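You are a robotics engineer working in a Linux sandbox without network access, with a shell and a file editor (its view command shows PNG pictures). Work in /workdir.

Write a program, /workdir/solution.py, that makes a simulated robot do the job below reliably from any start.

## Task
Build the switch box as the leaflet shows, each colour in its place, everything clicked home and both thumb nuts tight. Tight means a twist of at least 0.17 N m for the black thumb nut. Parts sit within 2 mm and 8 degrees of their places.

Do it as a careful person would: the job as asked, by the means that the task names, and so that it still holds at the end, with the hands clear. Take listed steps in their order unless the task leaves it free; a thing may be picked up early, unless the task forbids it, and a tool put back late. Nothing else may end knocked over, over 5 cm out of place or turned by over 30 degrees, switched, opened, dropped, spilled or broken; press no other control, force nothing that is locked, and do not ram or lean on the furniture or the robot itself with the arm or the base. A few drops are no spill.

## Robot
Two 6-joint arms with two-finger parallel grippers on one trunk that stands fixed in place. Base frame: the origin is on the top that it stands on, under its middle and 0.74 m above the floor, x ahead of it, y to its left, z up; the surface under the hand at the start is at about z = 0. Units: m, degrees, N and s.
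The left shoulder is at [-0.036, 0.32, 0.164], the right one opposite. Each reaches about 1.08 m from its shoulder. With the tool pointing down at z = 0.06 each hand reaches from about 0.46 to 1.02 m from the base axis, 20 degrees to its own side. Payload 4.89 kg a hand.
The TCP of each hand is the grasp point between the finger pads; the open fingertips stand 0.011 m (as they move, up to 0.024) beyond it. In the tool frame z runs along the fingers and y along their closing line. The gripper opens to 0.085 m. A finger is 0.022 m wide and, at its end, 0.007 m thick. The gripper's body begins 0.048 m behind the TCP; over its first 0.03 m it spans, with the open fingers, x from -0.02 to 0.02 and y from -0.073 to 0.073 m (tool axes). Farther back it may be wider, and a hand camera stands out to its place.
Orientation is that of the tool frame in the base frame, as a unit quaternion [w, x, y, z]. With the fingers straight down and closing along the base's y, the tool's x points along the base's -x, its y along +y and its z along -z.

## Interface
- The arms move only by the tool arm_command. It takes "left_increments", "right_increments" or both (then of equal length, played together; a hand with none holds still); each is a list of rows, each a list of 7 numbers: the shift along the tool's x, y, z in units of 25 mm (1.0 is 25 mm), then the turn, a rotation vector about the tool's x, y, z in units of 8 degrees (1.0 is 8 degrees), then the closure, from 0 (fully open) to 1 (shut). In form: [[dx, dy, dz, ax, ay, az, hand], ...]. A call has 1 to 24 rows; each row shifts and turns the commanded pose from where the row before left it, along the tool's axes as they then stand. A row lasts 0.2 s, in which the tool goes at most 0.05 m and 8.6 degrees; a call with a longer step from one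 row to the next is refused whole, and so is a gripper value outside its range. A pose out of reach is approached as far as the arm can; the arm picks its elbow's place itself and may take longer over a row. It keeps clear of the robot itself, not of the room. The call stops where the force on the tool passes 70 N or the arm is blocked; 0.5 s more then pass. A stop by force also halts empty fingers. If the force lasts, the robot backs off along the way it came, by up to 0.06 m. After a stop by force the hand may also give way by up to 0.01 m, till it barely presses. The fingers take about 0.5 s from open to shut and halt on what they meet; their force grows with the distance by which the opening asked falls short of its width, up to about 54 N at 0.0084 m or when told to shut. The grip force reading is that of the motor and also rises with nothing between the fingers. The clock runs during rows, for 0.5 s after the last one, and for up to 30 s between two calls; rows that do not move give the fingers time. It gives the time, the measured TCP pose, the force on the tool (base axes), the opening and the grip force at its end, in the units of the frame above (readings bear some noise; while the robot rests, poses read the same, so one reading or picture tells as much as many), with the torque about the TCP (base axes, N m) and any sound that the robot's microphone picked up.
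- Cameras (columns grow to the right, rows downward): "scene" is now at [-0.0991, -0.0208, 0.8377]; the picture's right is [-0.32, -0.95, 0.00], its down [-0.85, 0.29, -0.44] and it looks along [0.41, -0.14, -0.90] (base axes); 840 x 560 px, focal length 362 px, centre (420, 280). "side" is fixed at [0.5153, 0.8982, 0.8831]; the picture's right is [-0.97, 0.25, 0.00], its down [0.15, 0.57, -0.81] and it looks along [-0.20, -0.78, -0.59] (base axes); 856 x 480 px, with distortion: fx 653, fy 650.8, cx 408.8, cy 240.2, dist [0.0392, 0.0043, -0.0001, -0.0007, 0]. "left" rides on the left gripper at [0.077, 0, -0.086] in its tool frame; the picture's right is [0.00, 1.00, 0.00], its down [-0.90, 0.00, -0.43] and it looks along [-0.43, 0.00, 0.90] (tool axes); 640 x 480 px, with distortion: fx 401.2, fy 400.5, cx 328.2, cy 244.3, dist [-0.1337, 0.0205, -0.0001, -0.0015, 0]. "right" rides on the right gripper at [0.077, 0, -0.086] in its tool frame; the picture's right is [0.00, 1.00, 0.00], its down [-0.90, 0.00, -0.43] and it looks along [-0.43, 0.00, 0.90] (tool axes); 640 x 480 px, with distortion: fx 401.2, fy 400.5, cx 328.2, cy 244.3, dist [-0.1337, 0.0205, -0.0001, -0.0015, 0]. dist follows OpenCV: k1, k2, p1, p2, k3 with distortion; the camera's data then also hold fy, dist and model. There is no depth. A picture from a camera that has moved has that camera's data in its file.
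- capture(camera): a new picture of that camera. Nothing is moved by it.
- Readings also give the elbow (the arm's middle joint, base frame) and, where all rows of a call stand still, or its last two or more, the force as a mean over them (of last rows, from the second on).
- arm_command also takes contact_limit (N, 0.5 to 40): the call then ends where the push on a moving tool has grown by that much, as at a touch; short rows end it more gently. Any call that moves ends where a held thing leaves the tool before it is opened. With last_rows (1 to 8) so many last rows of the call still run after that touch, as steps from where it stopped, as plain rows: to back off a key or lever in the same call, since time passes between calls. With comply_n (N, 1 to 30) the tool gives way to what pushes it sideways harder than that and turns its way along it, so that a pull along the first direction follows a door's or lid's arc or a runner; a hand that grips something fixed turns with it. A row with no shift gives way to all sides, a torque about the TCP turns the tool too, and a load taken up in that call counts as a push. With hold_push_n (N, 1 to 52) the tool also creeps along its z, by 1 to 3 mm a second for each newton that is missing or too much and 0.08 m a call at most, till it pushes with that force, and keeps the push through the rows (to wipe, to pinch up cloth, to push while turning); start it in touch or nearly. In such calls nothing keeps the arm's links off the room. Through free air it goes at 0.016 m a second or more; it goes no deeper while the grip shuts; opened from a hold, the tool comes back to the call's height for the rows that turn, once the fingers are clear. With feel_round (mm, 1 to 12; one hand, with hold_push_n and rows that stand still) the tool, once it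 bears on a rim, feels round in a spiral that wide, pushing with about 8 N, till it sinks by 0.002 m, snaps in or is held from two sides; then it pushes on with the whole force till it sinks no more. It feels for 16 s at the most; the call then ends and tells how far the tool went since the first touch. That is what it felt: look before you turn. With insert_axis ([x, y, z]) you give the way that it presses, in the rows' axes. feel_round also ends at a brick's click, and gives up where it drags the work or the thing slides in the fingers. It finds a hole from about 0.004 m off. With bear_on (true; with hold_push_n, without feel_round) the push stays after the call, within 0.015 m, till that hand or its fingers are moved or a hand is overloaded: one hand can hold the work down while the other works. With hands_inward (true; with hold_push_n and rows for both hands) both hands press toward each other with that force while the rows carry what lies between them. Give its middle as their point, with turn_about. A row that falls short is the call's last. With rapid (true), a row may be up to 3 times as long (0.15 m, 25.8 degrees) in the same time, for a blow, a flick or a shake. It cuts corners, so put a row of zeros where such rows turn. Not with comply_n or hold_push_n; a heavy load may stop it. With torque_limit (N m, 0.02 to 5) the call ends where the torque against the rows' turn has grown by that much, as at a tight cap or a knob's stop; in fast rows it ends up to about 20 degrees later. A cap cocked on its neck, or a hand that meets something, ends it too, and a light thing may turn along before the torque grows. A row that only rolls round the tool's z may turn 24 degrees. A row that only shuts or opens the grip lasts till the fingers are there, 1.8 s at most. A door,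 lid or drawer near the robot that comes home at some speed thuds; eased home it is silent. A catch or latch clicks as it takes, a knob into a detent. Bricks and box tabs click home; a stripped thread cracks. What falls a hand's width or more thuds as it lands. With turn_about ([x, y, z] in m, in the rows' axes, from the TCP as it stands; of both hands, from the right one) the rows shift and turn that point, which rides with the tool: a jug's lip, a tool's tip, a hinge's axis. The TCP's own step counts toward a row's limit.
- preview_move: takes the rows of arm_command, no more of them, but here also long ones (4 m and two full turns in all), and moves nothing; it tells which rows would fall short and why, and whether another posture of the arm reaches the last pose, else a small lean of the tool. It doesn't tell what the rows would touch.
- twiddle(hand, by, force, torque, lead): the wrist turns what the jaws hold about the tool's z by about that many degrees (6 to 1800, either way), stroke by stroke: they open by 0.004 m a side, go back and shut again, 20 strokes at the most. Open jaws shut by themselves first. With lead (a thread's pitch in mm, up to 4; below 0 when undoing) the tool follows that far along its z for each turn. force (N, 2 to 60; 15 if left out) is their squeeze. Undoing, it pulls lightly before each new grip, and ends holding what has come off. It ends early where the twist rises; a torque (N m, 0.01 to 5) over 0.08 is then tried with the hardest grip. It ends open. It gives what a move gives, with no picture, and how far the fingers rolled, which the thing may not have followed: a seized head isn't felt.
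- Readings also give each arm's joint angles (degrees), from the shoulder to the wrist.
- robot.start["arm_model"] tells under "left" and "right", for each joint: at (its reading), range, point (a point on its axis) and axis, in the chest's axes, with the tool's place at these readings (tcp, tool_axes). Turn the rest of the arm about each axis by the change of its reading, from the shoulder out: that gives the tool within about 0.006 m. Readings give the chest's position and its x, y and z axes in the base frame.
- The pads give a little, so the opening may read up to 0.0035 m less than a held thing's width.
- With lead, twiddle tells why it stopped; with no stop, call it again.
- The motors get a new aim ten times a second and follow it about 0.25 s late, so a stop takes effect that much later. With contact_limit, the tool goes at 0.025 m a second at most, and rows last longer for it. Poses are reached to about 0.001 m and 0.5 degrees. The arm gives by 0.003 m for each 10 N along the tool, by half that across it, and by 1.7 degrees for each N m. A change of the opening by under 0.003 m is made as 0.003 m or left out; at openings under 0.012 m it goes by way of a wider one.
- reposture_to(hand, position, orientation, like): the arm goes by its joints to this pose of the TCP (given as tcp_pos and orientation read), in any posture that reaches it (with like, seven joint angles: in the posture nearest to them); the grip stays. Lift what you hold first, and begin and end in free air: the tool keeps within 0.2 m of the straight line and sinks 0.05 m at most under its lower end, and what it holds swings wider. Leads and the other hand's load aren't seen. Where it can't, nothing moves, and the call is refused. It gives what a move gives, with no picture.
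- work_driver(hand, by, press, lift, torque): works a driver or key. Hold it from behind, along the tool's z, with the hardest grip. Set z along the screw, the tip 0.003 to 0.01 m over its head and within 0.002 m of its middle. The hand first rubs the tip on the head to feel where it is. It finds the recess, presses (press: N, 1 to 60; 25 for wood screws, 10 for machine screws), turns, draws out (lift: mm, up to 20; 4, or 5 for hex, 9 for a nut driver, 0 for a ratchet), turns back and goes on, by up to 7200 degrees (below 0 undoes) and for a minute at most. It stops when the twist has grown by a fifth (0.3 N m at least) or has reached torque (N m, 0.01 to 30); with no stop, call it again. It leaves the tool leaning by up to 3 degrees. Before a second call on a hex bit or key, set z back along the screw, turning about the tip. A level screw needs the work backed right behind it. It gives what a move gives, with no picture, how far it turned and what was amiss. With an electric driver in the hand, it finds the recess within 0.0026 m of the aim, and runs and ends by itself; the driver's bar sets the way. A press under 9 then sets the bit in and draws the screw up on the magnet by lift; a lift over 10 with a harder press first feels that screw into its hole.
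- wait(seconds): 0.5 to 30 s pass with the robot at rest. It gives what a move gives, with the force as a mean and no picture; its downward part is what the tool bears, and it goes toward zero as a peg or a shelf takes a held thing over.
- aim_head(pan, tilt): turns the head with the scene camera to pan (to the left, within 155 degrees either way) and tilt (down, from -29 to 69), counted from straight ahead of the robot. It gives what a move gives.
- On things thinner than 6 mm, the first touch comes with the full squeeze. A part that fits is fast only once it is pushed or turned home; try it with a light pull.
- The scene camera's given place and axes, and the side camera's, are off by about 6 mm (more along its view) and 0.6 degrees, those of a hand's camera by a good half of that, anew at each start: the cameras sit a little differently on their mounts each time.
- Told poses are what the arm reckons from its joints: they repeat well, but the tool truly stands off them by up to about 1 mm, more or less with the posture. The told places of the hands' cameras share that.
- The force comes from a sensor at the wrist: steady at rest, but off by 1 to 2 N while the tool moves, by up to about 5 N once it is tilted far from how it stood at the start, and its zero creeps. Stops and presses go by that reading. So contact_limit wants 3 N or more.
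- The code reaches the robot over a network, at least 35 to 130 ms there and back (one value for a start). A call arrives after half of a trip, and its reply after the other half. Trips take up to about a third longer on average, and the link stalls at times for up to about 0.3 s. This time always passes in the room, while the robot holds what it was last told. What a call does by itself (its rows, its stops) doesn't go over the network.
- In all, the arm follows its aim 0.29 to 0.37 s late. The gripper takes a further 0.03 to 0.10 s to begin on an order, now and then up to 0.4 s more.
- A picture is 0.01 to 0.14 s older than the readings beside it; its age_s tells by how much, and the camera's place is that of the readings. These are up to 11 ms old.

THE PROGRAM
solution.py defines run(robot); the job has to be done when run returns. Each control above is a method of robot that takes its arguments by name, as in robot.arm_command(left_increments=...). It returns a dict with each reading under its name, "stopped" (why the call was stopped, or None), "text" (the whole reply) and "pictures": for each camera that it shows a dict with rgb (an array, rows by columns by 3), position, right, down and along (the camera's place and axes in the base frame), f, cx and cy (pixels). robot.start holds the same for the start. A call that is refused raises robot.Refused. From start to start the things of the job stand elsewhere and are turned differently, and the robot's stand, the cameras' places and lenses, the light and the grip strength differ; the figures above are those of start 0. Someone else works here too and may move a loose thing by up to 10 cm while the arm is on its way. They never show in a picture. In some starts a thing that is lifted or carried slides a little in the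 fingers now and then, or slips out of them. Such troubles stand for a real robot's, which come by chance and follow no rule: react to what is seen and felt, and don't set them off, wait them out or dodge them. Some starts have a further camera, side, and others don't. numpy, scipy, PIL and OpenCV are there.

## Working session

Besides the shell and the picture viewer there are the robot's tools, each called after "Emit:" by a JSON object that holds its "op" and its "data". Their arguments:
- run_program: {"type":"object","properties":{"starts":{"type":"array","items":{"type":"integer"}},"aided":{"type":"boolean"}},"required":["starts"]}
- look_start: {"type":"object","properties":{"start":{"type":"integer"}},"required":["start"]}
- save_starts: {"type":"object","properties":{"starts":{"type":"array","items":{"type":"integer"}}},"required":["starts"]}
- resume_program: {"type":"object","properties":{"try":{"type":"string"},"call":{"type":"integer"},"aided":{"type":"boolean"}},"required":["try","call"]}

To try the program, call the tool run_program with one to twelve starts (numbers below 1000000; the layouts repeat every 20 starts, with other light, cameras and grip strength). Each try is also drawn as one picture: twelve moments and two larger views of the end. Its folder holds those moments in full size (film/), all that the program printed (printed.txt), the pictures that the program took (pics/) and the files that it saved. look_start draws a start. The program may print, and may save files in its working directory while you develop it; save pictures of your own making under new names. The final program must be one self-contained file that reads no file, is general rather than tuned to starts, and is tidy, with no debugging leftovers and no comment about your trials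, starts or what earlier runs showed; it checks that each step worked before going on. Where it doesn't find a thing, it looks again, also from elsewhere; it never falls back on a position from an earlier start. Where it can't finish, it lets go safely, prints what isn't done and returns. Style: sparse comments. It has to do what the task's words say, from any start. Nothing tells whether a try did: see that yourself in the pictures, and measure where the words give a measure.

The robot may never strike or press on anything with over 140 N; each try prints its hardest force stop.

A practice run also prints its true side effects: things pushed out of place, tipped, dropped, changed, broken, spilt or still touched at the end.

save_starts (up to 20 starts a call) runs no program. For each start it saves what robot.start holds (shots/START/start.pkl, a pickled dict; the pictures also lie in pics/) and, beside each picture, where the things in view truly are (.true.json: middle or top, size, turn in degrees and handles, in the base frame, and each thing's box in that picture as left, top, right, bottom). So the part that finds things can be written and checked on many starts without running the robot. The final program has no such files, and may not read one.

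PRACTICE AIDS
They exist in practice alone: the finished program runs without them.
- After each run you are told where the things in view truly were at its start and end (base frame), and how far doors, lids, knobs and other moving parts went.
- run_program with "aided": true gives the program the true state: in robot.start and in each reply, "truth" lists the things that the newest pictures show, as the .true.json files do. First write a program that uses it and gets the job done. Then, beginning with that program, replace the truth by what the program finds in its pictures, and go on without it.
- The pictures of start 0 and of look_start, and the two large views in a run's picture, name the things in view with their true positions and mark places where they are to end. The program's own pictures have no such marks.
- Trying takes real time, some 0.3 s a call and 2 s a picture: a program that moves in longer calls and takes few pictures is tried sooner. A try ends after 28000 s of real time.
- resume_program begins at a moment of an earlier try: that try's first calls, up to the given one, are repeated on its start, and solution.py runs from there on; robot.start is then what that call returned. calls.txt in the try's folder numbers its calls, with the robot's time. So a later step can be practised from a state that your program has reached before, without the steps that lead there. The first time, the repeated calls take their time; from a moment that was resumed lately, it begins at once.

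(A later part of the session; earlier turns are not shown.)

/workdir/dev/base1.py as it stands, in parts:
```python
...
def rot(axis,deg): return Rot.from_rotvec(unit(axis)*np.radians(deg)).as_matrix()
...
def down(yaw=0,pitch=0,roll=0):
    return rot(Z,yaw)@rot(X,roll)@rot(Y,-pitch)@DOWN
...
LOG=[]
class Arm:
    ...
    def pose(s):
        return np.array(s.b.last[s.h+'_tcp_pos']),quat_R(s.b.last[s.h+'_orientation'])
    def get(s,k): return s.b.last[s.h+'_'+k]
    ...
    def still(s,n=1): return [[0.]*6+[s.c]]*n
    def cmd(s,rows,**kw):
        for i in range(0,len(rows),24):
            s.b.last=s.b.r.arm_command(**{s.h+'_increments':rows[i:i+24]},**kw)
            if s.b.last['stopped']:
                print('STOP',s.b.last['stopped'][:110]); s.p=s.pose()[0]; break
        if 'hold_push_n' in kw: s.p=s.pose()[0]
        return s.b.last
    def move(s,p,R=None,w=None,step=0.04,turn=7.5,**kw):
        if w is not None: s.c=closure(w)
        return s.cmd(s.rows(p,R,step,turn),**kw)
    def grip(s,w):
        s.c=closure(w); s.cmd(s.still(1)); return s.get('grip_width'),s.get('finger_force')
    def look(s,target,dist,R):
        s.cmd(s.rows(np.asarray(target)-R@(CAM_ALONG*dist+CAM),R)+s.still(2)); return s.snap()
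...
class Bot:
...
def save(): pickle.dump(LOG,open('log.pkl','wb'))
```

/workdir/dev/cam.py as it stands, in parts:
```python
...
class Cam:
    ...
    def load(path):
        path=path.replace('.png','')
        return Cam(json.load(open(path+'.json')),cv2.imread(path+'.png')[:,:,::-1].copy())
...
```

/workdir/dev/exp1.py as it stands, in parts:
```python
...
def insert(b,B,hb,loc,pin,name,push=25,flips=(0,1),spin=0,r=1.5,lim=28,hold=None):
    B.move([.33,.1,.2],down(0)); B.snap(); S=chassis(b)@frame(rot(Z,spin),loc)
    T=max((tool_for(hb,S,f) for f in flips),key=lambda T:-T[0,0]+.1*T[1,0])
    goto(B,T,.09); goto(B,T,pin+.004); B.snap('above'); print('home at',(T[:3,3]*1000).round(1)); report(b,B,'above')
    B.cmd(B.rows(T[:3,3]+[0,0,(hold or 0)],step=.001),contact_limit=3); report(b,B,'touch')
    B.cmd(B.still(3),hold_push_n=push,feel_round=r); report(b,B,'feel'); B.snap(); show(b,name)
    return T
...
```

View /workdir/tmp/a.png

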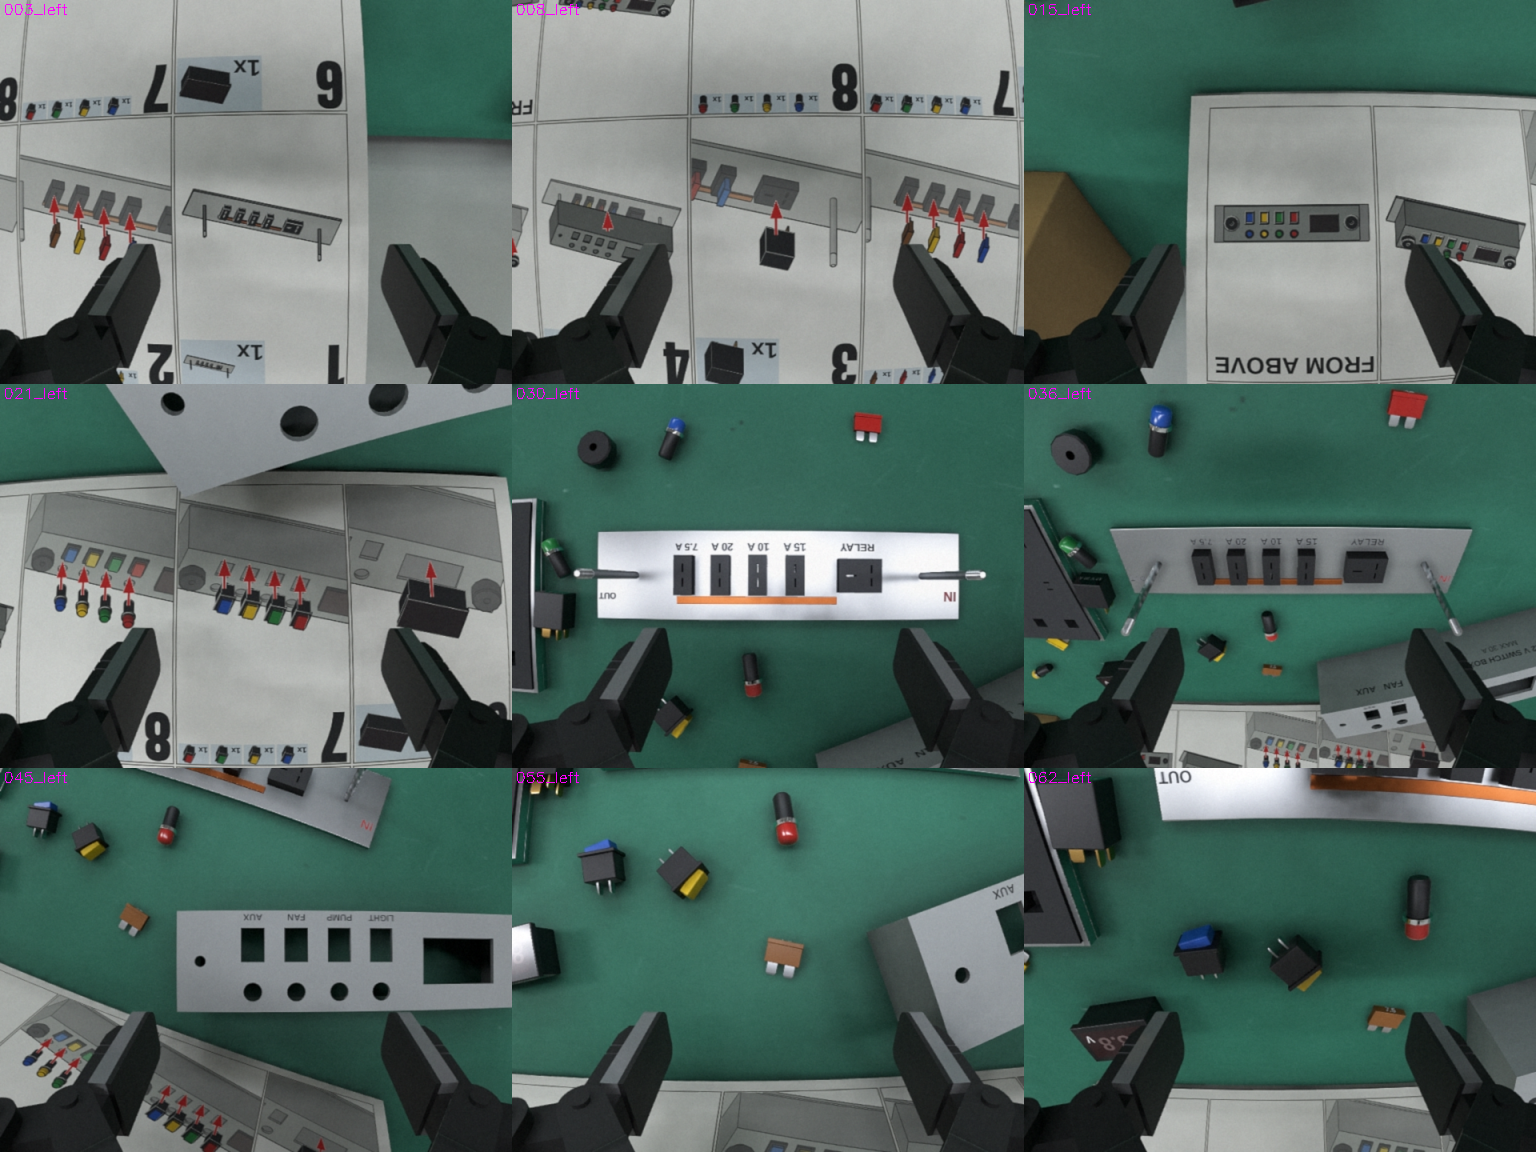

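View /workdir/tmp/b.png

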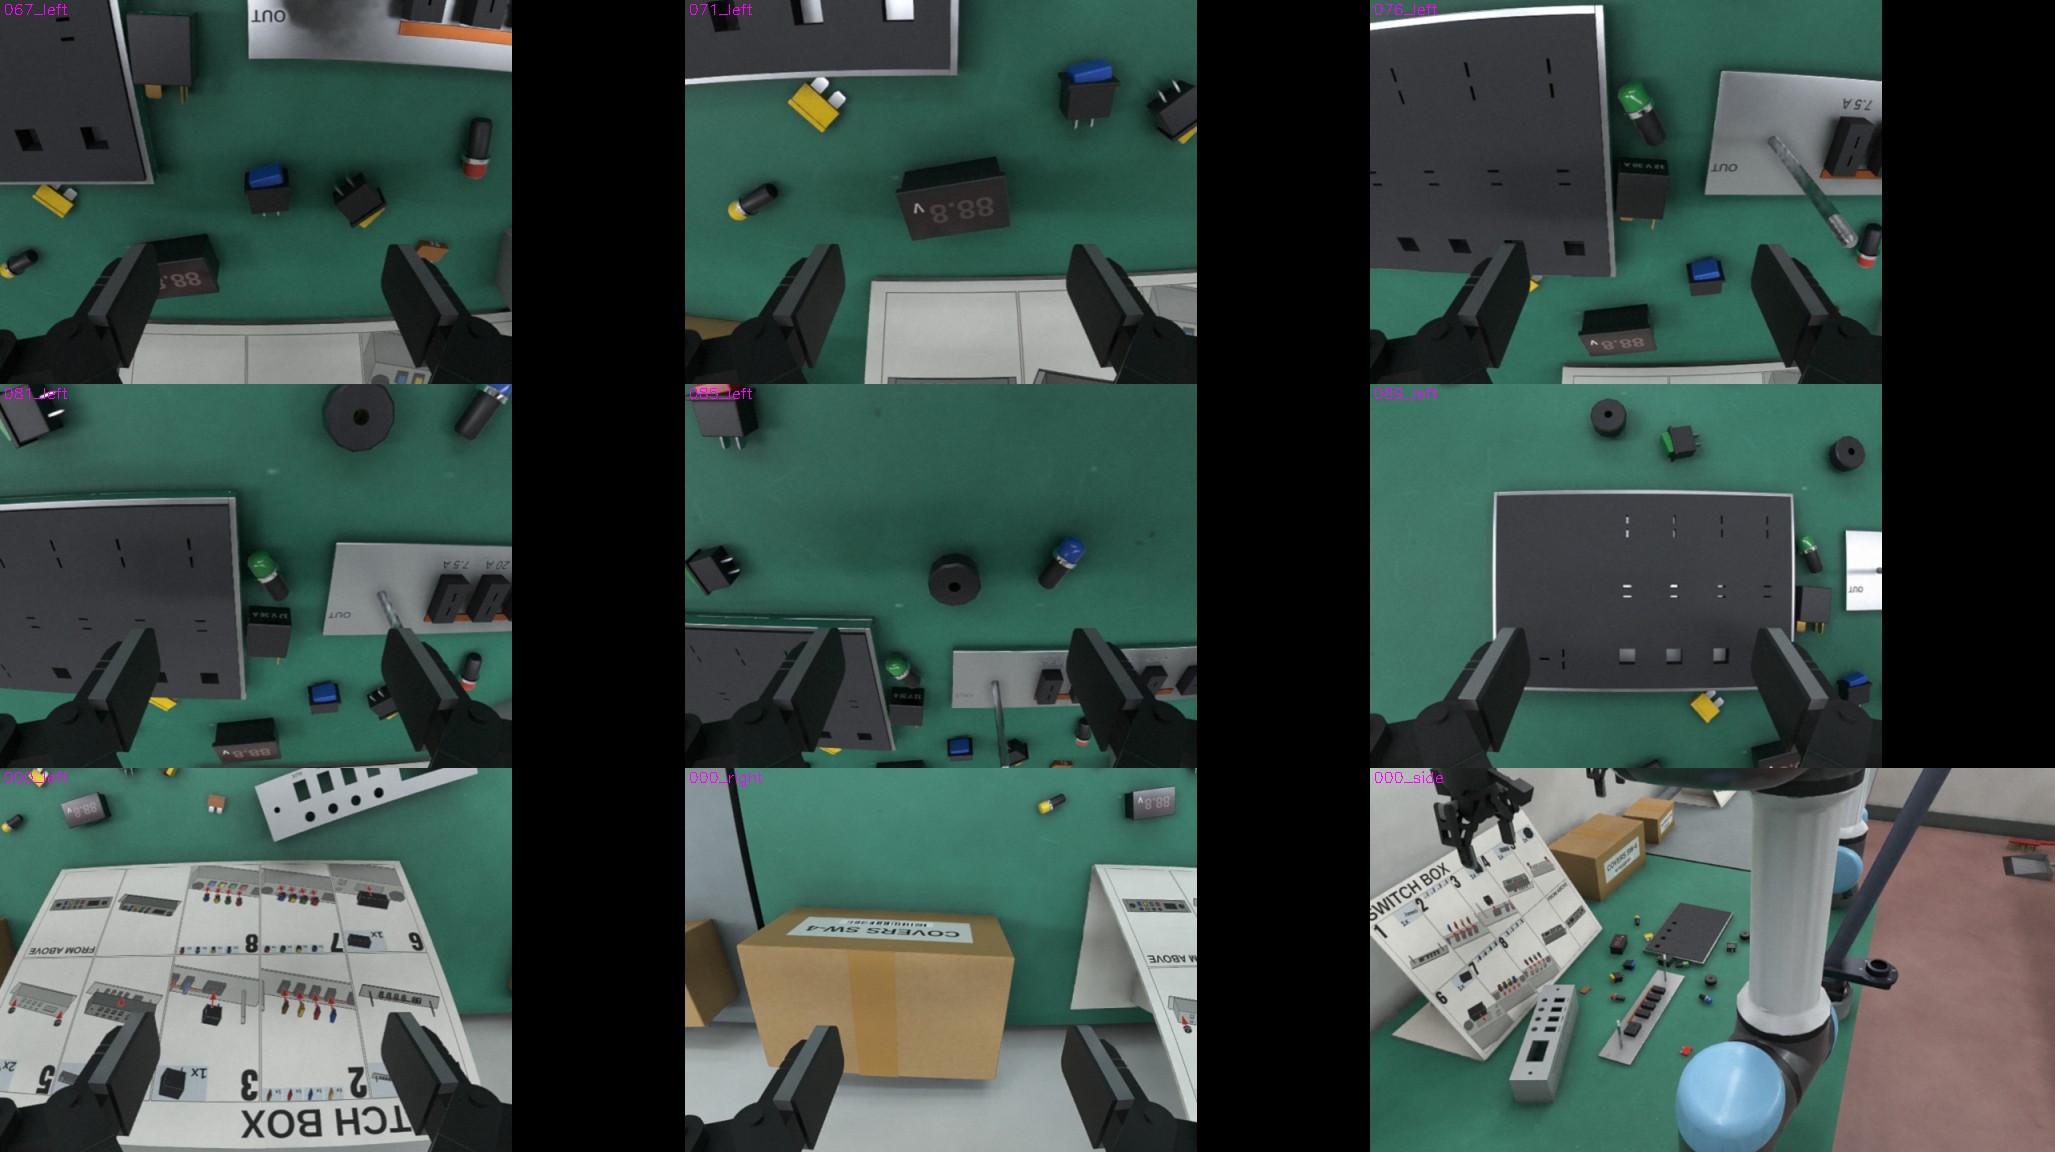

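View /workdir/tmp/m.png

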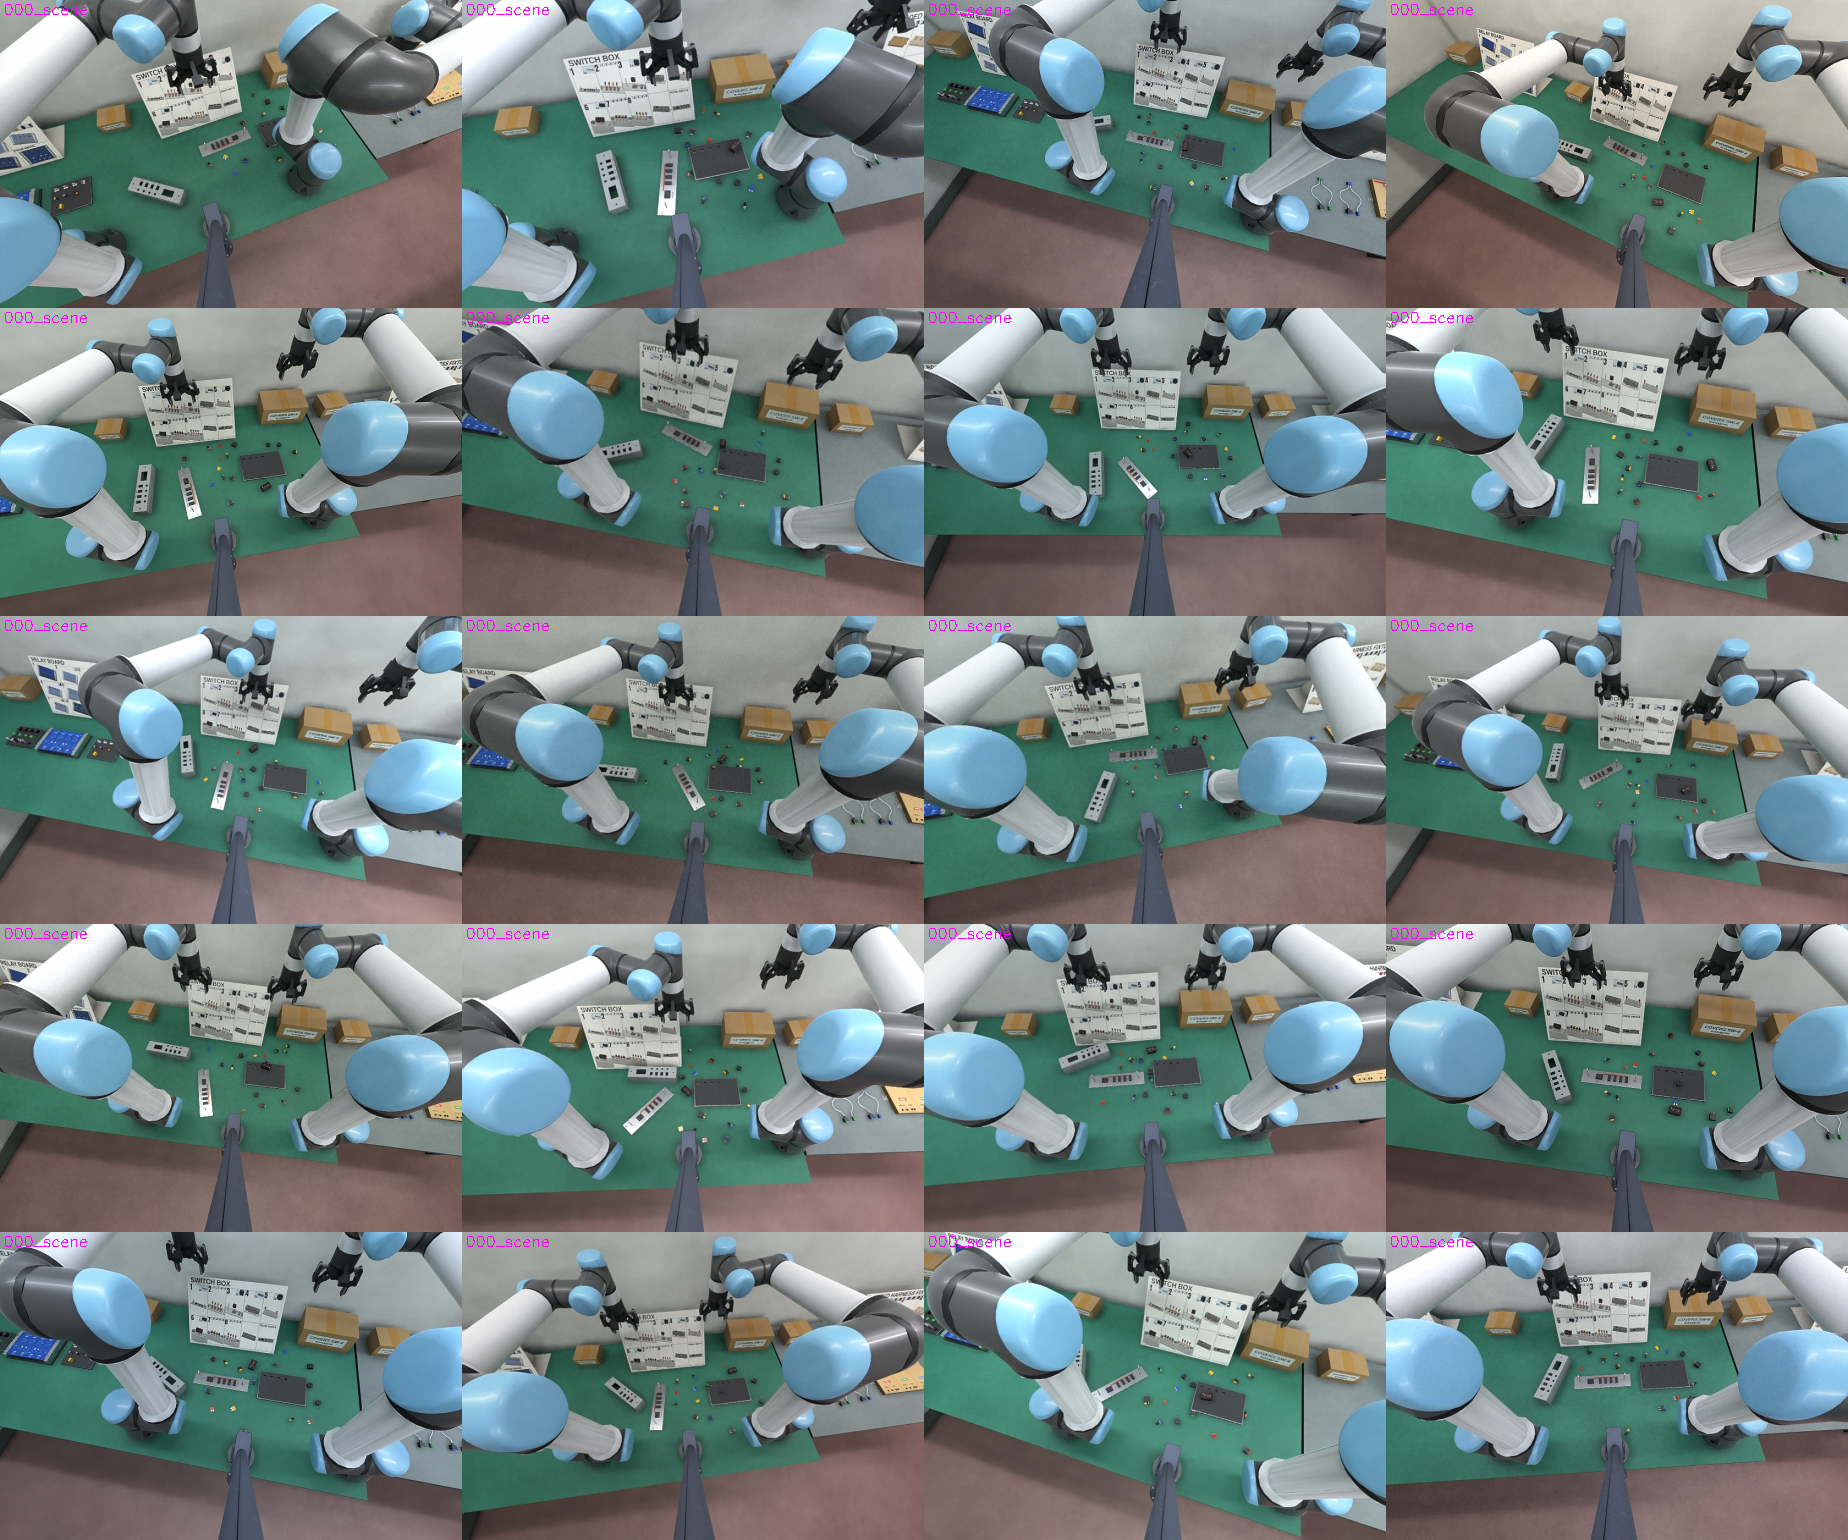

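```bash
cd /workdir; cat > dev/lay.py <<'E'
import json,glob,pickle,numpy as np
def layout(s):
    out={}
    for f in sorted(glob.glob(f'/workdir/shots/{s}/pics/*.true.json')):
        for t in json.load(open(f))['things']: out[(t['name'],tuple(t['centre']))]=t
    return list(out.values())
if __name__=='__main__':
    names=set()
    for s in range(20):
        d=pickle.load(open(f'/workdir/shots/{s}/start.pkl','rb')); L=layout(s)
        names|={t['name'] for t in L}
        print(s,len(L),d['chest position'],d['arm_model']['left']['point'][0],d['arm_model']['right']['point'][0],d['left_joint angles'],d['right_joint angles'],d['left_tcp_pos'],d['right_tcp_pos'])
        for t in L:
            c=np.array(t['centre'][:2]); rl=np.linalg.norm(c-[.06,.42]); rr=np.linalg.norm(c-[.06,-.42]); rp=np.linalg.norm(c)
            if (rr<.3 and rl>.8) or rp<.14 or (rl<.3 and rr>.8): print('     ',t['name'],t['centre'],'rl %.3f rr %.3f pole %.3f'%(rl,rr,rp))
    print(names)
E
python3 dev/lay.py
```

```text
0 16 [0.0, -0.0002, 0.1641] [0.06, 0.42, 0.0] [0.06, -0.42, 0.0] [43.8, 11.1, 0.0, 76.5, 87.7, 90.0, 43.8] [-74.6, -11.8, 0.0, 110.9, 99.2, 90.0, -74.5] [0.3812, -0.0741, 0.3549] [0.2958, -0.7706, 0.2761]
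      brown blade fuse [0.256, -0.612, 0.002] rl 1.050 rr 0.274 pole 0.663
      panel voltmeter [0.226, -0.518, 0.011] rl 0.953 rr 0.193 pole 0.565
1 16 [-0.0001, -0.0, 0.1642] [0.06, 0.42, 0.0] [0.06, -0.42, 0.0] [41.7, 8.6, 0.0, 81.1, 89.7, 90.0, 41.7] [-50.5, -13.2, 0.0, 101.7, 88.5, 89.9, -50.6] [0.3855, -0.0497, 0.3438] [0.4147, -0.6396, 0.3458]
      green rocker switch [0.347, -0.333, 0.007] rl 0.806 rr 0.300 pole 0.481
      yellow rocker switch [0.268, -0.359, 0.007] rl 0.806 rr 0.217 pole 0.448
2 16 [-0.0, -0.0001, 0.1639] [0.06, 0.42, 0.0] [0.06, -0.42, 0.0] [15.3, 14.0, 0.0, 79.0, 93.1, 90.0, 15.3] [-12.6, 11.7, 0.0, 91.6, 103.3, 90.0, -12.6] [0.598, 0.134, 0.3136] [0.6433, -0.4127, 0.2479]
      grey cover [0.302, 0.463, 0.028] rl 0.246 rr 0.916 pole 0.553
      yellow rocker switch [0.068, 0.061, 0.007] rl 0.359 rr 0.481 pole 0.091
3 16 [-0.0001, 0.0001, 0.1641] [0.06, 0.42, 0.0] [0.06, -0.42, 0.0] [-0.8, -8.9, 0.0, 110.8, 101.8, 90.0, -0.8] [18.1, 8.8, 0.0, 82.1, 91.0, 90.0, 18.1] [0.479, 0.2919, 0.2611] [0.5479, -0.1195, 0.3353]
      grey cover [0.251, 0.445, 0.028] rl 0.193 rr 0.886 pole 0.511
4 16 [-0.0001, -0.0001, 0.1639] [0.06, 0.42, 0.0] [0.06, -0.42, 0.0] [20.0, 12.2, 0.0, 90.1, 102.3, 90.0, 20.0] [-9.2, -3.6, 0.0, 94.6, 91.1, 90.0, -9.1] [0.5525, 0.0977, 0.254] [0.5406, -0.3615, 0.3396]
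5 16 [-0.0001, 0.0001, 0.164] [0.06, 0.42, 0.0] [0.06, -0.42, 0.0] [15.2, 5.9, 0.0, 87.7, 93.4, 90.0, 15.3] [3.4, -6.1, 0.0, 98.8, 92.7, 90.0, 3.5] [0.5404, 0.1501, 0.3201] [0.4979, -0.2597, 0.3259]
      grey cover [0.254, 0.417, 0.028] rl 0.194 rr 0.859 pole 0.488
      yellow blade fuse [0.107, -0.049, 0.002] rl 0.471 rr 0.374 pole 0.118
      plug-in relay [0.097, 0.075, 0.008] rl 0.347 rr 0.496 pole 0.123
6 16 [-0.0001, -0.0001, 0.1641] [0.06, 0.42, 0.0] [0.06, -0.42, 0.0] [14.0, 4.5, 0.0, 87.3, 92.0, 90.0, 14.1] [10.6, 0.9, 0.0, 88.0, 89.0, 90.0, 10.7] [0.5375, 0.1627, 0.333] [0.5256, -0.1965, 0.3539]
      red rocker switch [0.312, -0.403, 0.007] rl 0.861 rr 0.253 pole 0.510
7 16 [-0.0001, 0.0001, 0.164] [0.06, 0.42, 0.0] [0.06, -0.42, 0.0] [-7.3, 2.0, 0.0, 94.4, 96.4, 90.0, -7.3] [17.7, 8.5, 0.0, 86.6, 95.2, 89.9, 17.7] [0.5775, 0.3509, 0.3033] [0.547, -0.1241, 0.307]
8 16 [-0.0001, -0.0, 0.1641] [0.06, 0.42, 0.0] [0.06, -0.42, 0.0] [26.2, 19.1, 0.0, 81.7, 100.8, 90.0, 26.2] [-16.2, -6.2, 0.0, 95.5, 89.3, 90.0, -16.2] [0.561, 0.0241, 0.25] [0.526, -0.416, 0.3491]
      blue blade fuse [0.331, -0.353, 0.002] rl 0.819 rr 0.279 pole 0.484
      green pilot lamp [0.086, -0.047, 0.006] rl 0.468 rr 0.374 pole 0.098
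9 16 [-0.0001, -0.0001, 0.164] [0.06, 0.42, 0.0] [0.06, -0.42, 0.0] [16.0, 7.9, 0.0, 95.4, 103.4, 90.0, 15.9] [-13.3, 2.3, 0.0, 96.2, 98.7, 90.1, -13.4] [0.5427, 0.1425, 0.2529] [0.5826, -0.406, 0.2884]
      grey cover [0.279, 0.43, 0.028] rl 0.219 rr 0.878 pole 0.513
10 16 [0.0001, -0.0, 0.164] [0.06, 0.42, 0.0] [0.06, -0.42, 0.0] [18.7, 10.4, 0.0, 90.6, 101.0, 90.0, 18.6] [-18.4, -18.7, 0.0, 111.3, 92.6, 90.1, -18.5] [0.5496, 0.1133, 0.2651] [0.439, -0.4057, 0.3067]
      yellow blade fuse [0.306, -0.375, 0.002] rl 0.832 rr 0.250 pole 0.484
      plug-in relay [0.212, -0.422, 0.008] rl 0.856 rr 0.152 pole 0.472
11 16 [0.0001, 0.0002, 0.1639] [0.06, 0.42, 0.0] [0.06, -0.42, 0.0] [16.7, 7.4, 0.0, 87.2, 94.7, 90.0, 16.7] [6.4, -2.9, 0.0, 100.9, 98.1, 90.0, 6.4] [0.5447, 0.1349, 0.3123] [0.5089, -0.2351, 0.2911]
      brown blade fuse [0.219, -0.412, 0.002] rl 0.847 rr 0.159 pole 0.467
      black thumb nut [0.266, -0.372, 0.008] rl 0.818 rr 0.212 pole 0.457
12 16 [0.0002, -0.0, 0.164] [0.06, 0.42, 0.0] [0.06, -0.42, 0.0] [7.6, -2.0, 0.0, 94.6, 92.6, 90.0, 7.6] [15.7, 6.5, 0.0, 90.4, 97.0, 90.0, 15.7] [0.5149, 0.2234, 0.3282] [0.5414, -0.1458, 0.2973]
      brown blade fuse [0.114, -0.04, 0.002] rl 0.463 rr 0.384 pole 0.121
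13 16 [-0.0, -0.0, 0.164] [0.06, 0.42, 0.0] [0.06, -0.42, 0.0] [28.7, 8.1, 0.0, 92.9, 101.0, 89.9, 28.8] [-8.1, 1.6, 0.0, 90.2, 91.8, 90.0, -8.0] [0.4729, 0.0405, 0.2674] [0.5774, -0.3578, 0.3342]
      red blade fuse [0.055, -0.067, 0.002] rl 0.487 rr 0.353 pole 0.087
      yellow blade fuse [0.105, 0.033, 0.002] rl 0.390 rr 0.455 pole 0.110
      red pilot lamp [0.093, -0.023, 0.006] rl 0.444 rr 0.398 pole 0.096
14 16 [0.0, 0.0, 0.164] [0.06, 0.42, 0.0] [0.06, -0.42, 0.0] [12.5, 3.0, 0.0, 91.7, 94.7, 90.0, 12.5] [5.3, 1.9, 0.0, 98.2, 100.1, 90.0, 5.3] [0.5321, 0.178, 0.3139] [0.5453, -0.2402, 0.2782]
15 16 [-0.0, 0.0, 0.164] [0.06, 0.42, 0.0] [0.06, -0.42, 0.0] [9.4, 0.4, 0.0, 99.1, 99.6, 90.0, 9.4] [5.5, 7.7, 0.0, 92.6, 100.4, 90.0, 5.5] [0.5217, 0.2073, 0.2821] [0.5877, -0.2349, 0.273]
      green rocker switch [0.226, -0.387, 0.007] rl 0.824 rr 0.169 pole 0.448
16 16 [0.0002, 0.0002, 0.1641] [0.06, 0.42, 0.0] [0.06, -0.42, 0.0] [-2.5, 6.9, 0.0, 86.8, 93.7, 90.0, -2.5] [7.4, 7.5, 0.0, 86.5, 94.0, 90.0, 7.4] [0.6075, 0.3095, 0.3187] [0.5845, -0.2168, 0.3158]
      grey cover [0.273, 0.393, 0.028] rl 0.215 rr 0.840 pole 0.479
      green rocker switch [0.096, 0.005, 0.007] rl 0.417 rr 0.427 pole 0.096
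17 16 [0.0002, -0.0001, 0.164] [0.06, 0.42, 0.0] [0.06, -0.42, 0.0] [7.4, -1.2, 0.0, 102.8, 101.5, 90.0, 7.4] [11.9, 3.4, 0.0, 98.4, 101.9, 89.9, 11.9] [0.5137, 0.2257, 0.2679] [0.5303, -0.1839, 0.2661]
      plug-in relay [0.312, -0.385, 0.008] rl 0.844 rr 0.254 pole 0.496
      black thumb nut [0.187, -0.391, 0.008] rl 0.821 rr 0.130 pole 0.433
18 16 [-0.0002, 0.0002, 0.164] [0.06, 0.42, 0.0] [0.06, -0.42, 0.0] [4.5, 3.2, 0.0, 91.9, 95.1, 89.9, 4.5] [10.8, 1.6, 0.0, 96.4, 98.0, 90.0, 10.8] [0.562, 0.2455, 0.3112] [0.526, -0.1946, 0.2919]
      grey cover [0.281, 0.493, 0.028] rl 0.233 rr 0.939 pole 0.567
19 16 [0.0, -0.0001, 0.164] [0.06, 0.42, 0.0] [0.06, -0.42, 0.0] [13.7, 5.7, 0.0, 98.0, 103.7, 90.0, 13.8] [-6.8, -8.6, 0.0, 111.2, 102.6, 90.0, -6.8] [0.5366, 0.1656, 0.2522] [0.4916, -0.3365, 0.2566]
      red pilot lamp [0.267, -0.36, 0.006] rl 0.807 rr 0.216 pole 0.448
{'brown blade fuse', 'green rocker switch', 'blue rocker switch', 'yellow pilot lamp', 'grey cover', 'red rocker switch', 'panel voltmeter', 'black thumb nut', 'yellow blade fuse', 'red pilot lamp', 'red blade fuse', 'yellow rocker switch', 'green pilot lamp', 'plug-in relay', 'blue blade fuse', 'steel chassis'}
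```

```bash
mkdir -p /workdir/src; cd /workdir; cat > src/a_core.py <<'E'
import itertools

import cv2
import numpy as np
from scipy.optimize import least_squares
from scipy.spatial.transform import Rotation

X, Y, Z = np.eye(3)
MM = 0.001
DOWN = np.diag([-1.0, 1.0, -1.0])


class Trouble(Exception):
    """A step did not work; it may be tried again."""


# ---------------------------------------------------------------- geometry

def unit(v):
    v = np.asarray(v, float)
    return v / np.maximum(np.linalg.norm(v, axis=-1, keepdims=True), 1e-12)


def norm(v):
    return np.linalg.norm(v, axis=-1)


def cross(a, b):
    a, b = np.asarray(a, float), np.asarray(b, float)
    return a[..., [1, 2, 0]] * b[..., [2, 0, 1]] - a[..., [2, 0, 1]] * b[..., [1, 2, 0]]


def dot(a, b):
    return (a * b).sum(-1)


def expm(v):
    return cv2.Rodrigues(np.asarray(v, float))[0]


def logm(R):
    return Rotation.from_matrix(R).as_rotvec()


def turn(axis, deg):
    return expm(unit(axis) * np.radians(deg))


def angle(Ra, Rb):
    return np.degrees(np.arccos(np.clip(((Ra * Rb).sum((-1, -2)) - 1) / 2, -1, 1)))


def frame(R=None, p=(0, 0, 0)):
    T = np.eye(4)
    if R is not None:
        T[:3, :3] = R
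    T[:3, 3] = p
    return T


def inv(T):
    return frame(T[:3, :3].T, -T[:3, :3].T @ T[:3, 3])


def apply(T, points):
    return np.asarray(points, float) @ T[:3, :3].T + T[:3, 3]


def moved(T, shift):
    return frame(T[:3, :3], T[:3, 3] + shift)


def axes(y, z):
    z = unit(z)
    x = unit(cross(y, z))
    return np.stack([x, cross(z, x), z], -1)


def heading(T):
    return np.degrees(np.arctan2(T[1, 0], T[0, 0]))


def flat(x, y, yaw, z=0.0):
    return frame(turn(Z, yaw), (x, y, z))


class Boxes:
    """Oriented boxes: centres, axes (as columns) and half sizes."""

    def __init__(self, c=(), R=(), h=()):
        self.c = np.reshape(c, (-1, 3))
        self.R = np.reshape(R, (-1, 3, 3))
        self.h = np.reshape(h, (-1, 3))

    @staticmethod
    def spans(rows):
        """From rows of x0, x1, y0, y1, z0, z1 in millimetres."""
        r = np.reshape(rows, (-1, 3, 2)) * MM
        return Boxes(r.mean(2), np.tile(np.eye(3), (len(r), 1, 1)), abs(r[..., 1] - r[..., 0]) / 2)

    def __add__(self, other):
        return Boxes(np.r_[self.c, other.c], np.r_[self.R, other.R], np.r_[self.h, other.h])

    def __getitem__(self, which):
        return Boxes(self.c[which], self.R[which], self.h[which])

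    def __len__(self):
        return len(self.c)

    def at(self, T):
        """Copies at one or more poses, pose by pose."""
        T = np.reshape(T, (-1, 4, 4))
        c = np.einsum('tij,bj->tbi', T[:, :3, :3], self.c) + T[:, None, :3, 3]
        return Boxes(c, T[:, None, :3, :3] @ self.R, np.tile(self.h, (len(T), 1)))

    def grown(self, by):
        return Boxes(self.c, self.R, self.h + by)

    def reach(self):
        return np.einsum('bij,bj->bi', abs(self.R), self.h)

    def corners(self):
        signs = np.array(list(itertools.product((-1, 1), repeat=3)))
        return self.c[:, None] + np.einsum('bij,bkj->bki', self.R, signs * self.h[:, None])

    def distance(self, points):
        """From each point to the nearest box."""
        if not len(self):
            return np.ones(np.shape(points)[:-1])
        local = np.einsum('...bi,bij->...bj', np.asarray(points)[..., None, :] - self.c, self.R)
        over = abs(local) - self.h
        return (norm(np.maximum(over, 0)) + np.minimum(over.max(-1), 0)).min(-1)

    def gaps(self, other, cap=0.03):
        """For each box a lower bound of its distance to the others; below zero where they overlap."""
        out = np.full(len(self), cap)
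        if not len(other) or not len(self):
            return out
        near = abs(self.c[:, None] - other.c) < self.reach()[:, None] + other.reach() + cap
        i, j = np.nonzero(near.all(-1))
        A, B = self.R[i].transpose(0, 2, 1), other.R[j].transpose(0, 2, 1)
        mixed = cross(A[:, :, None], B[:, None]).reshape(-1, 9, 3)
        ways = np.concatenate([A, B, unit(mixed)], 1)
        gap = (abs(ways @ (self.c[i] - other.c[j])[..., None]) - abs(ways @ self.R[i]) @ self.h[i][..., None]
               - abs(ways @ other.R[j]) @ other.h[j][..., None])[..., 0]
        gap[:, 6:][norm(mixed) < 1e-3] = -1
        np.minimum.at(out, i, gap.max(1))
        return out
E
cat > src/b_kin.py <<'E'


# ---------------------------------------------------------------- arm and hand models

class Linkage:
    """Closed-form kinematics of one arm, in the posture family that it starts in."""

    def __init__(self, model, chest):
        joints = [0, 1, 3, 4, 5, 6]
        point = np.array(model['point'])[joints] + chest
        across = np.array(model['axis'])[1]
        self.limits = np.array(model['range'])[joints]
        self.base = point[0]
        self.side = np.sign(self.base[1])
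        self.upper, self.fore = norm(point[2] - point[1]), norm(point[3] - point[2])
        self.offset = dot(point[4] - point[0], across)
        self.link = abs(dot(point[5] - point[4], np.array(model['axis'])[5]))
        self.tool = norm(np.array(model['tcp']) + chest - point[4] - self.link * self.side * np.array(model['axis'])[5])

    def chain(self, q):
        """Tool pose, the joints' places and the axis across the arm's plane."""
        a = np.radians(q)
        u = np.stack([np.cos(a[..., 0]), -self.side * np.sin(a[..., 0]), 0 * a[..., 0]], -1)
        n = cross(Z, u)

        def way(lean):
            return np.sin(lean)[..., None] * u + np.cos(lean)[..., None] * Z

        elbow = self.base + self.upper * way(a[..., 1])
        wrist = elbow + self.fore * way(a[..., 1] + a[..., 2])
        e = way(a[..., 1] + a[..., 2] - a[..., 3] + np.pi / 2)
        centre = wrist + self.offset * n + self.link * e
        z = np.sin(a[..., 4:5]) * cross(n, e) - self.side * np.cos(a[..., 4:5]) * n
        x = -np.cos(a[..., 5:]) * e + self.side * np.sin(a[..., 5:]) * cross(z, e)
        T = np.zeros(a.shape[:-1] + (4, 4))
        T[..., :3, :] = np.stack([x, cross(z, x), z, centre + self.tool * z], -1)
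        T[..., 3, 3] = 1
        return T, elbow, wrist, centre, n

    def forward(self, q):
        return self.chain(q)[0]

    def inverse(self, T, spare=2.0):
        """Joint angles for one or more poses; NaN where out of reach."""
        x, z = T[..., :3, 0], T[..., :3, 2]
        centre = T[..., :3, 3] - self.tool * z - self.base
        with np.errstate(invalid='ignore'):
            yaw = np.arctan2(centre[..., 1], centre[..., 0]) - np.arcsin(self.offset / norm(centre[..., :2]))
            u = np.stack([np.cos(yaw), np.sin(yaw), 0 * yaw], -1)
            n = cross(Z, u)
            e = unit(cross(z, n))
            wrist = centre - self.link * e
            out, up = dot(wrist, u), wrist[..., 2]
            bend = np.arccos((out ** 2 + up ** 2 - self.upper ** 2 - self.fore ** 2) / (2 * self.upper * self.fore))
            lean = np.arctan2(out, up) - np.arctan2(self.fore * np.sin(bend), self.upper + self.fore * np.cos(bend))
            pitch = (lean + bend + np.pi / 2 - np.arctan2(dot(e, u), e[..., 2]) + 1.3) % (2 * np.pi) - 1.3
            roll = np.arctan2(self.side * dot(x, cross(z, e)), -dot(x, e))
            q = np.degrees(np.stack([-self.side * yaw, lean, bend, pitch, np.arccos(-self.side * dot(z, n)), roll], -1))
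            good = ((q > self.limits[:, 0] + spare) & (q < self.limits[:, 1] - spare)).all(-1)
            good &= (q[..., 2] > 12) & (abs(q[..., 4] - 90) < 72) & (dot(centre, u) > 0.04)
        return np.where(good[..., None], q, np.nan)
E
cat > dev/t_kin.py <<'E'
exec(open('/workdir/src/a_core.py').read()); exec(open('/workdir/src/b_kin.py').read())
import pickle,sys; sys.path.insert(0,'/workdir/dev'); from lay import layout
np.set_printoptions(precision=4,suppress=True,linewidth=170)
for s in (0,3,14):
    d=pickle.load(open(f'/workdir/shots/{s}/start.pkl','rb'))
    for h in ('left','right'):
        m=d['arm_model'][h]; L=Linkage(m,np.array(d['chest position'])); q=np.array(m['at'])[[0,1,3,4,5,6]]
        T=L.forward(q); print(h,L.upper,L.fore,L.offset,L.link,L.tool,T[:3,3]-d[h+'_tcp_pos'],angle(T[:3,:3],np.array(m['tool_axes']).T),L.inverse(T)-q)
K={h:Linkage(d['arm_model'][h],np.array(d['chest position'])) for h in('left','right')}
for p in [(.226,-.518),(.256,-.612),(.212,-.422),(.219,-.412),(.187,-.391),(.226,-.387),(.251,.445),(.055,-.067)]:
    print(p,[K[h].inverse(frame(turn(Z,10)@DOWN,(*p,.025))).round(0) for h in K])
E
python3 dev/t_kin.py
```

```text
left 0.44475022203479553 0.3919984056090024 -0.13399521000000006 0.09999983999999999 0.24211002022410952 [ 0.0026 -0.0028  0.0193] 0.0 [0. 0. 0. 0. 0. 0.]
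right 0.44473774294521035 0.39195337732949825 0.13403556 0.09998271000000003 0.24212020823858657 [-0.001   0.0038  0.0192] 0.0 [0. 0. 0. 0. 0. 0.]
left 0.44479080476106964 0.3919347267084151 -0.1340267 0.10003959999999999 0.2420701730889603 [-0.0031 -0.0001  0.0196] 0.0 [-0.  0.  0.  0.  0. -0.]
right 0.44472996301126366 0.3920584012618528 0.13401984 0.09990270000000001 0.24213002686911406 [0.003  0.0008 0.0196] 0.0 [ 0. -0.  0. -0.  0.  0.]
left 0.444729715670091 0.39202466759121163 -0.13398385000000002 0.09996710000000002 0.2420200381489381 [ 0.001  -0.0003  0.0199] 0.0 [-0.  0. -0.  0.  0. -0.]
right 0.44475643896406936 0.39191483768798546 0.1340256 0.10008526000000002 0.24205004684179568 [0.0009 0.0002 0.0196] 0.0 [ 0. -0.  0.  0.  0.  0.]
(0.226, -0.518) [array([nan, nan, nan, nan, nan, nan]), array([nan, nan, nan, nan, nan, nan])]
(0.256, -0.612) [array([nan, nan, nan, nan, nan, nan]), array([-74.,  -8., 157., 150.,  90., -84.])]
(0.212, -0.422) [array([ 71.,  58.,  52., 110.,  90.,  81.]), array([nan, nan, nan, nan, nan, nan])]
(0.219, -0.412) [array([ 70.,  57.,  55., 111.,  90.,  80.]), array([nan, nan, nan, nan, nan, nan])]
(0.187, -0.391) [array([ 72.,  53.,  62., 115.,  90.,  82.]), array([nan, nan, nan, nan, nan, nan])]
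(0.226, -0.387) [array([ 69.,  53.,  61., 115.,  90.,  79.]), array([nan, nan, nan, nan, nan, nan])]
(0.251, 0.445) [array([nan, nan, nan, nan, nan, nan]), array([ 69.,  63.,  42., 105.,  90.,  59.])]
(0.055, -0.067) [array([ 75.,  18., 126., 144.,  90.,  85.]), array([ 69.,   4., 146., 150.,  90.,  59.])]
```

```bash
cd /workdir; python3 - <<'E'
s=open('src/b_kin.py').read()
s=s.replace("self.upper, self.fore = norm(point[2] - point[1]), norm(point[3] - point[2])","self.upper, self.fore = norm(cross(point[2:4] - point[1:3], across))")
open('src/b_kin.py','w').write(s)
E
python3 dev/t_kin.py | head -3
cat src/a_core.py src/b_kin.py dev/base1.py > solution.py
python3 - <<'E'
s=open('/workdir/solution.py').read()
s=s.replace("def unit(v):\n    v=np.asarray(v,float); return v/np.linalg.norm(v)\n","")
s+='''
import json
def long_rows(T0,Ts):
    rows=[]
    for T in Ts:
        D=inv(T0)@T; rows.append([*map(float,D[:3,3]/.025),*map(float,np.degrees(logm(D[:3,:3]))/8),0.]); T0=T
    return rows
def run(robot):
    b=Bot(robot); L,R=b.L,b.R
    def pv(A,Ts,tag):
        t=time.time(); r=robot.preview_move(**{A.h+'_increments':long_rows(frame(A.R,A.p),Ts)})
        print(tag,'|',r['text'].replace('\\n',' / ')[:600],round(time.time()-t,2))
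    L.move([.35,.5,.35],down(0)); R.move([.4,-.45,.3],down(0))
    for r in (.28,.25,.23,.21,.19,.17):
        for yaw in (180,90,0,-90):
            T=frame(down(yaw-20),(.06+r*np.cos(.35),-.42-r*np.sin(.35),.025))
            pv(R,[frame(down((yaw-20)/2),(.4,-.5,.15)),moved(T,[.1,0,.03]),moved(T,[0,0,.03]),T],f'near base r={r} yaw={yaw}')
    for r in (.14,.12,.10,.08,.06):
        for yaw in (0,90,-90,170):
            T=frame(down(yaw),(r,0,.025))
            pv(L,[frame(down(yaw/2),(.3,.1,.2)),moved(T,[.1,0,.1]),moved(T,[0,0,.1]),T],f'pole r={r} yaw={yaw}')
    # gripper portraits
    Rr=axes(-Z,Y)
    R.move([.3,-.1,.2],axes(X,unit([0,1,-1]))); 
    c=R.p-R.R[:,2]*.04
    for w in (.085,.056,.02,.005):
        R.grip(w); R.cmd(R.still(3))
        L.look(c,.25,down(-90,0,0)@rot(Y,-20)); LOG[-1]['other']=R.pose(); LOG[-1]['ow']=R.get('grip_width')
    L.move([.35,.3,.35],down(0))
    R.move([.3,-.1,.15],axes(X,Y)); c=R.p-R.R[:,2]*.05
    for w in (.005,.02,.056,.085):
        R.grip(w); R.cmd(R.still(3))
        L.look(c,.24,down(-90)@rot(Y,25)); LOG[-1]['other']=R.pose(); LOG[-1]['ow']=R.get('grip_width')
    L.move(L.p+[0,0,.05]); R.move(R.p,axes(Z,Y))
    for w in (.02,):
        R.grip(w); R.cmd(R.still(3))
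        L.look(c,.26,down(-90)@rot(Y,25)); LOG[-1]['other']=R.pose(); LOG[-1]['ow']=R.get('grip_width')
        L.look(c-[0,.06,0],.3,down(-90)@rot(Y,25)); LOG[-1]['other']=R.pose(); LOG[-1]['ow']=R.get('grip_width')
    L.move(L.p+[0,0,.05]); R.move(R.p,axes(-X,Y))
    L.look(c-[0,.03,0],.3,down(-90)@rot(Y,25)); LOG[-1]['other']=R.pose(); LOG[-1]['ow']=R.get('grip_width')
    R.move([.4,-.45,.3],down(0))
    L.look([0,0,.05],.3,down(180,-10)@rot(Y,0))
    L.look([0,0,.2],.3,down(180,20))
    L.look([0,0,.05],.3,down(-110,10))
    L.look([.06,-.42,.05],.35,down(-120,10))
    save()
'''
open('/workdir/solution.py','w').write(s)
E
```

```text
left 0.4250366333735133 0.39201937304183243 -0.13399521000000006 0.09999983999999999 0.24211002022410952 [-0.0001 -0.0002 -0.0001] 0.0 [-0. -0.  0.  0.  0.  0.]
right 0.42503478329669603 0.39196752056066386 0.13403556 0.09998271000000003 0.24212020823858657 [ 0.0001 -0.     -0.0001] 0.0 [ 0. -0.  0.  0.  0.  0.]
left 0.42505154083661556 0.39193339680718736 -0.1340267 0.10003959999999999 0.2420701730889603 [-0.     -0.0001  0.0001] 0.0 [-0. -0.  0.  0.  0. -0.]
```

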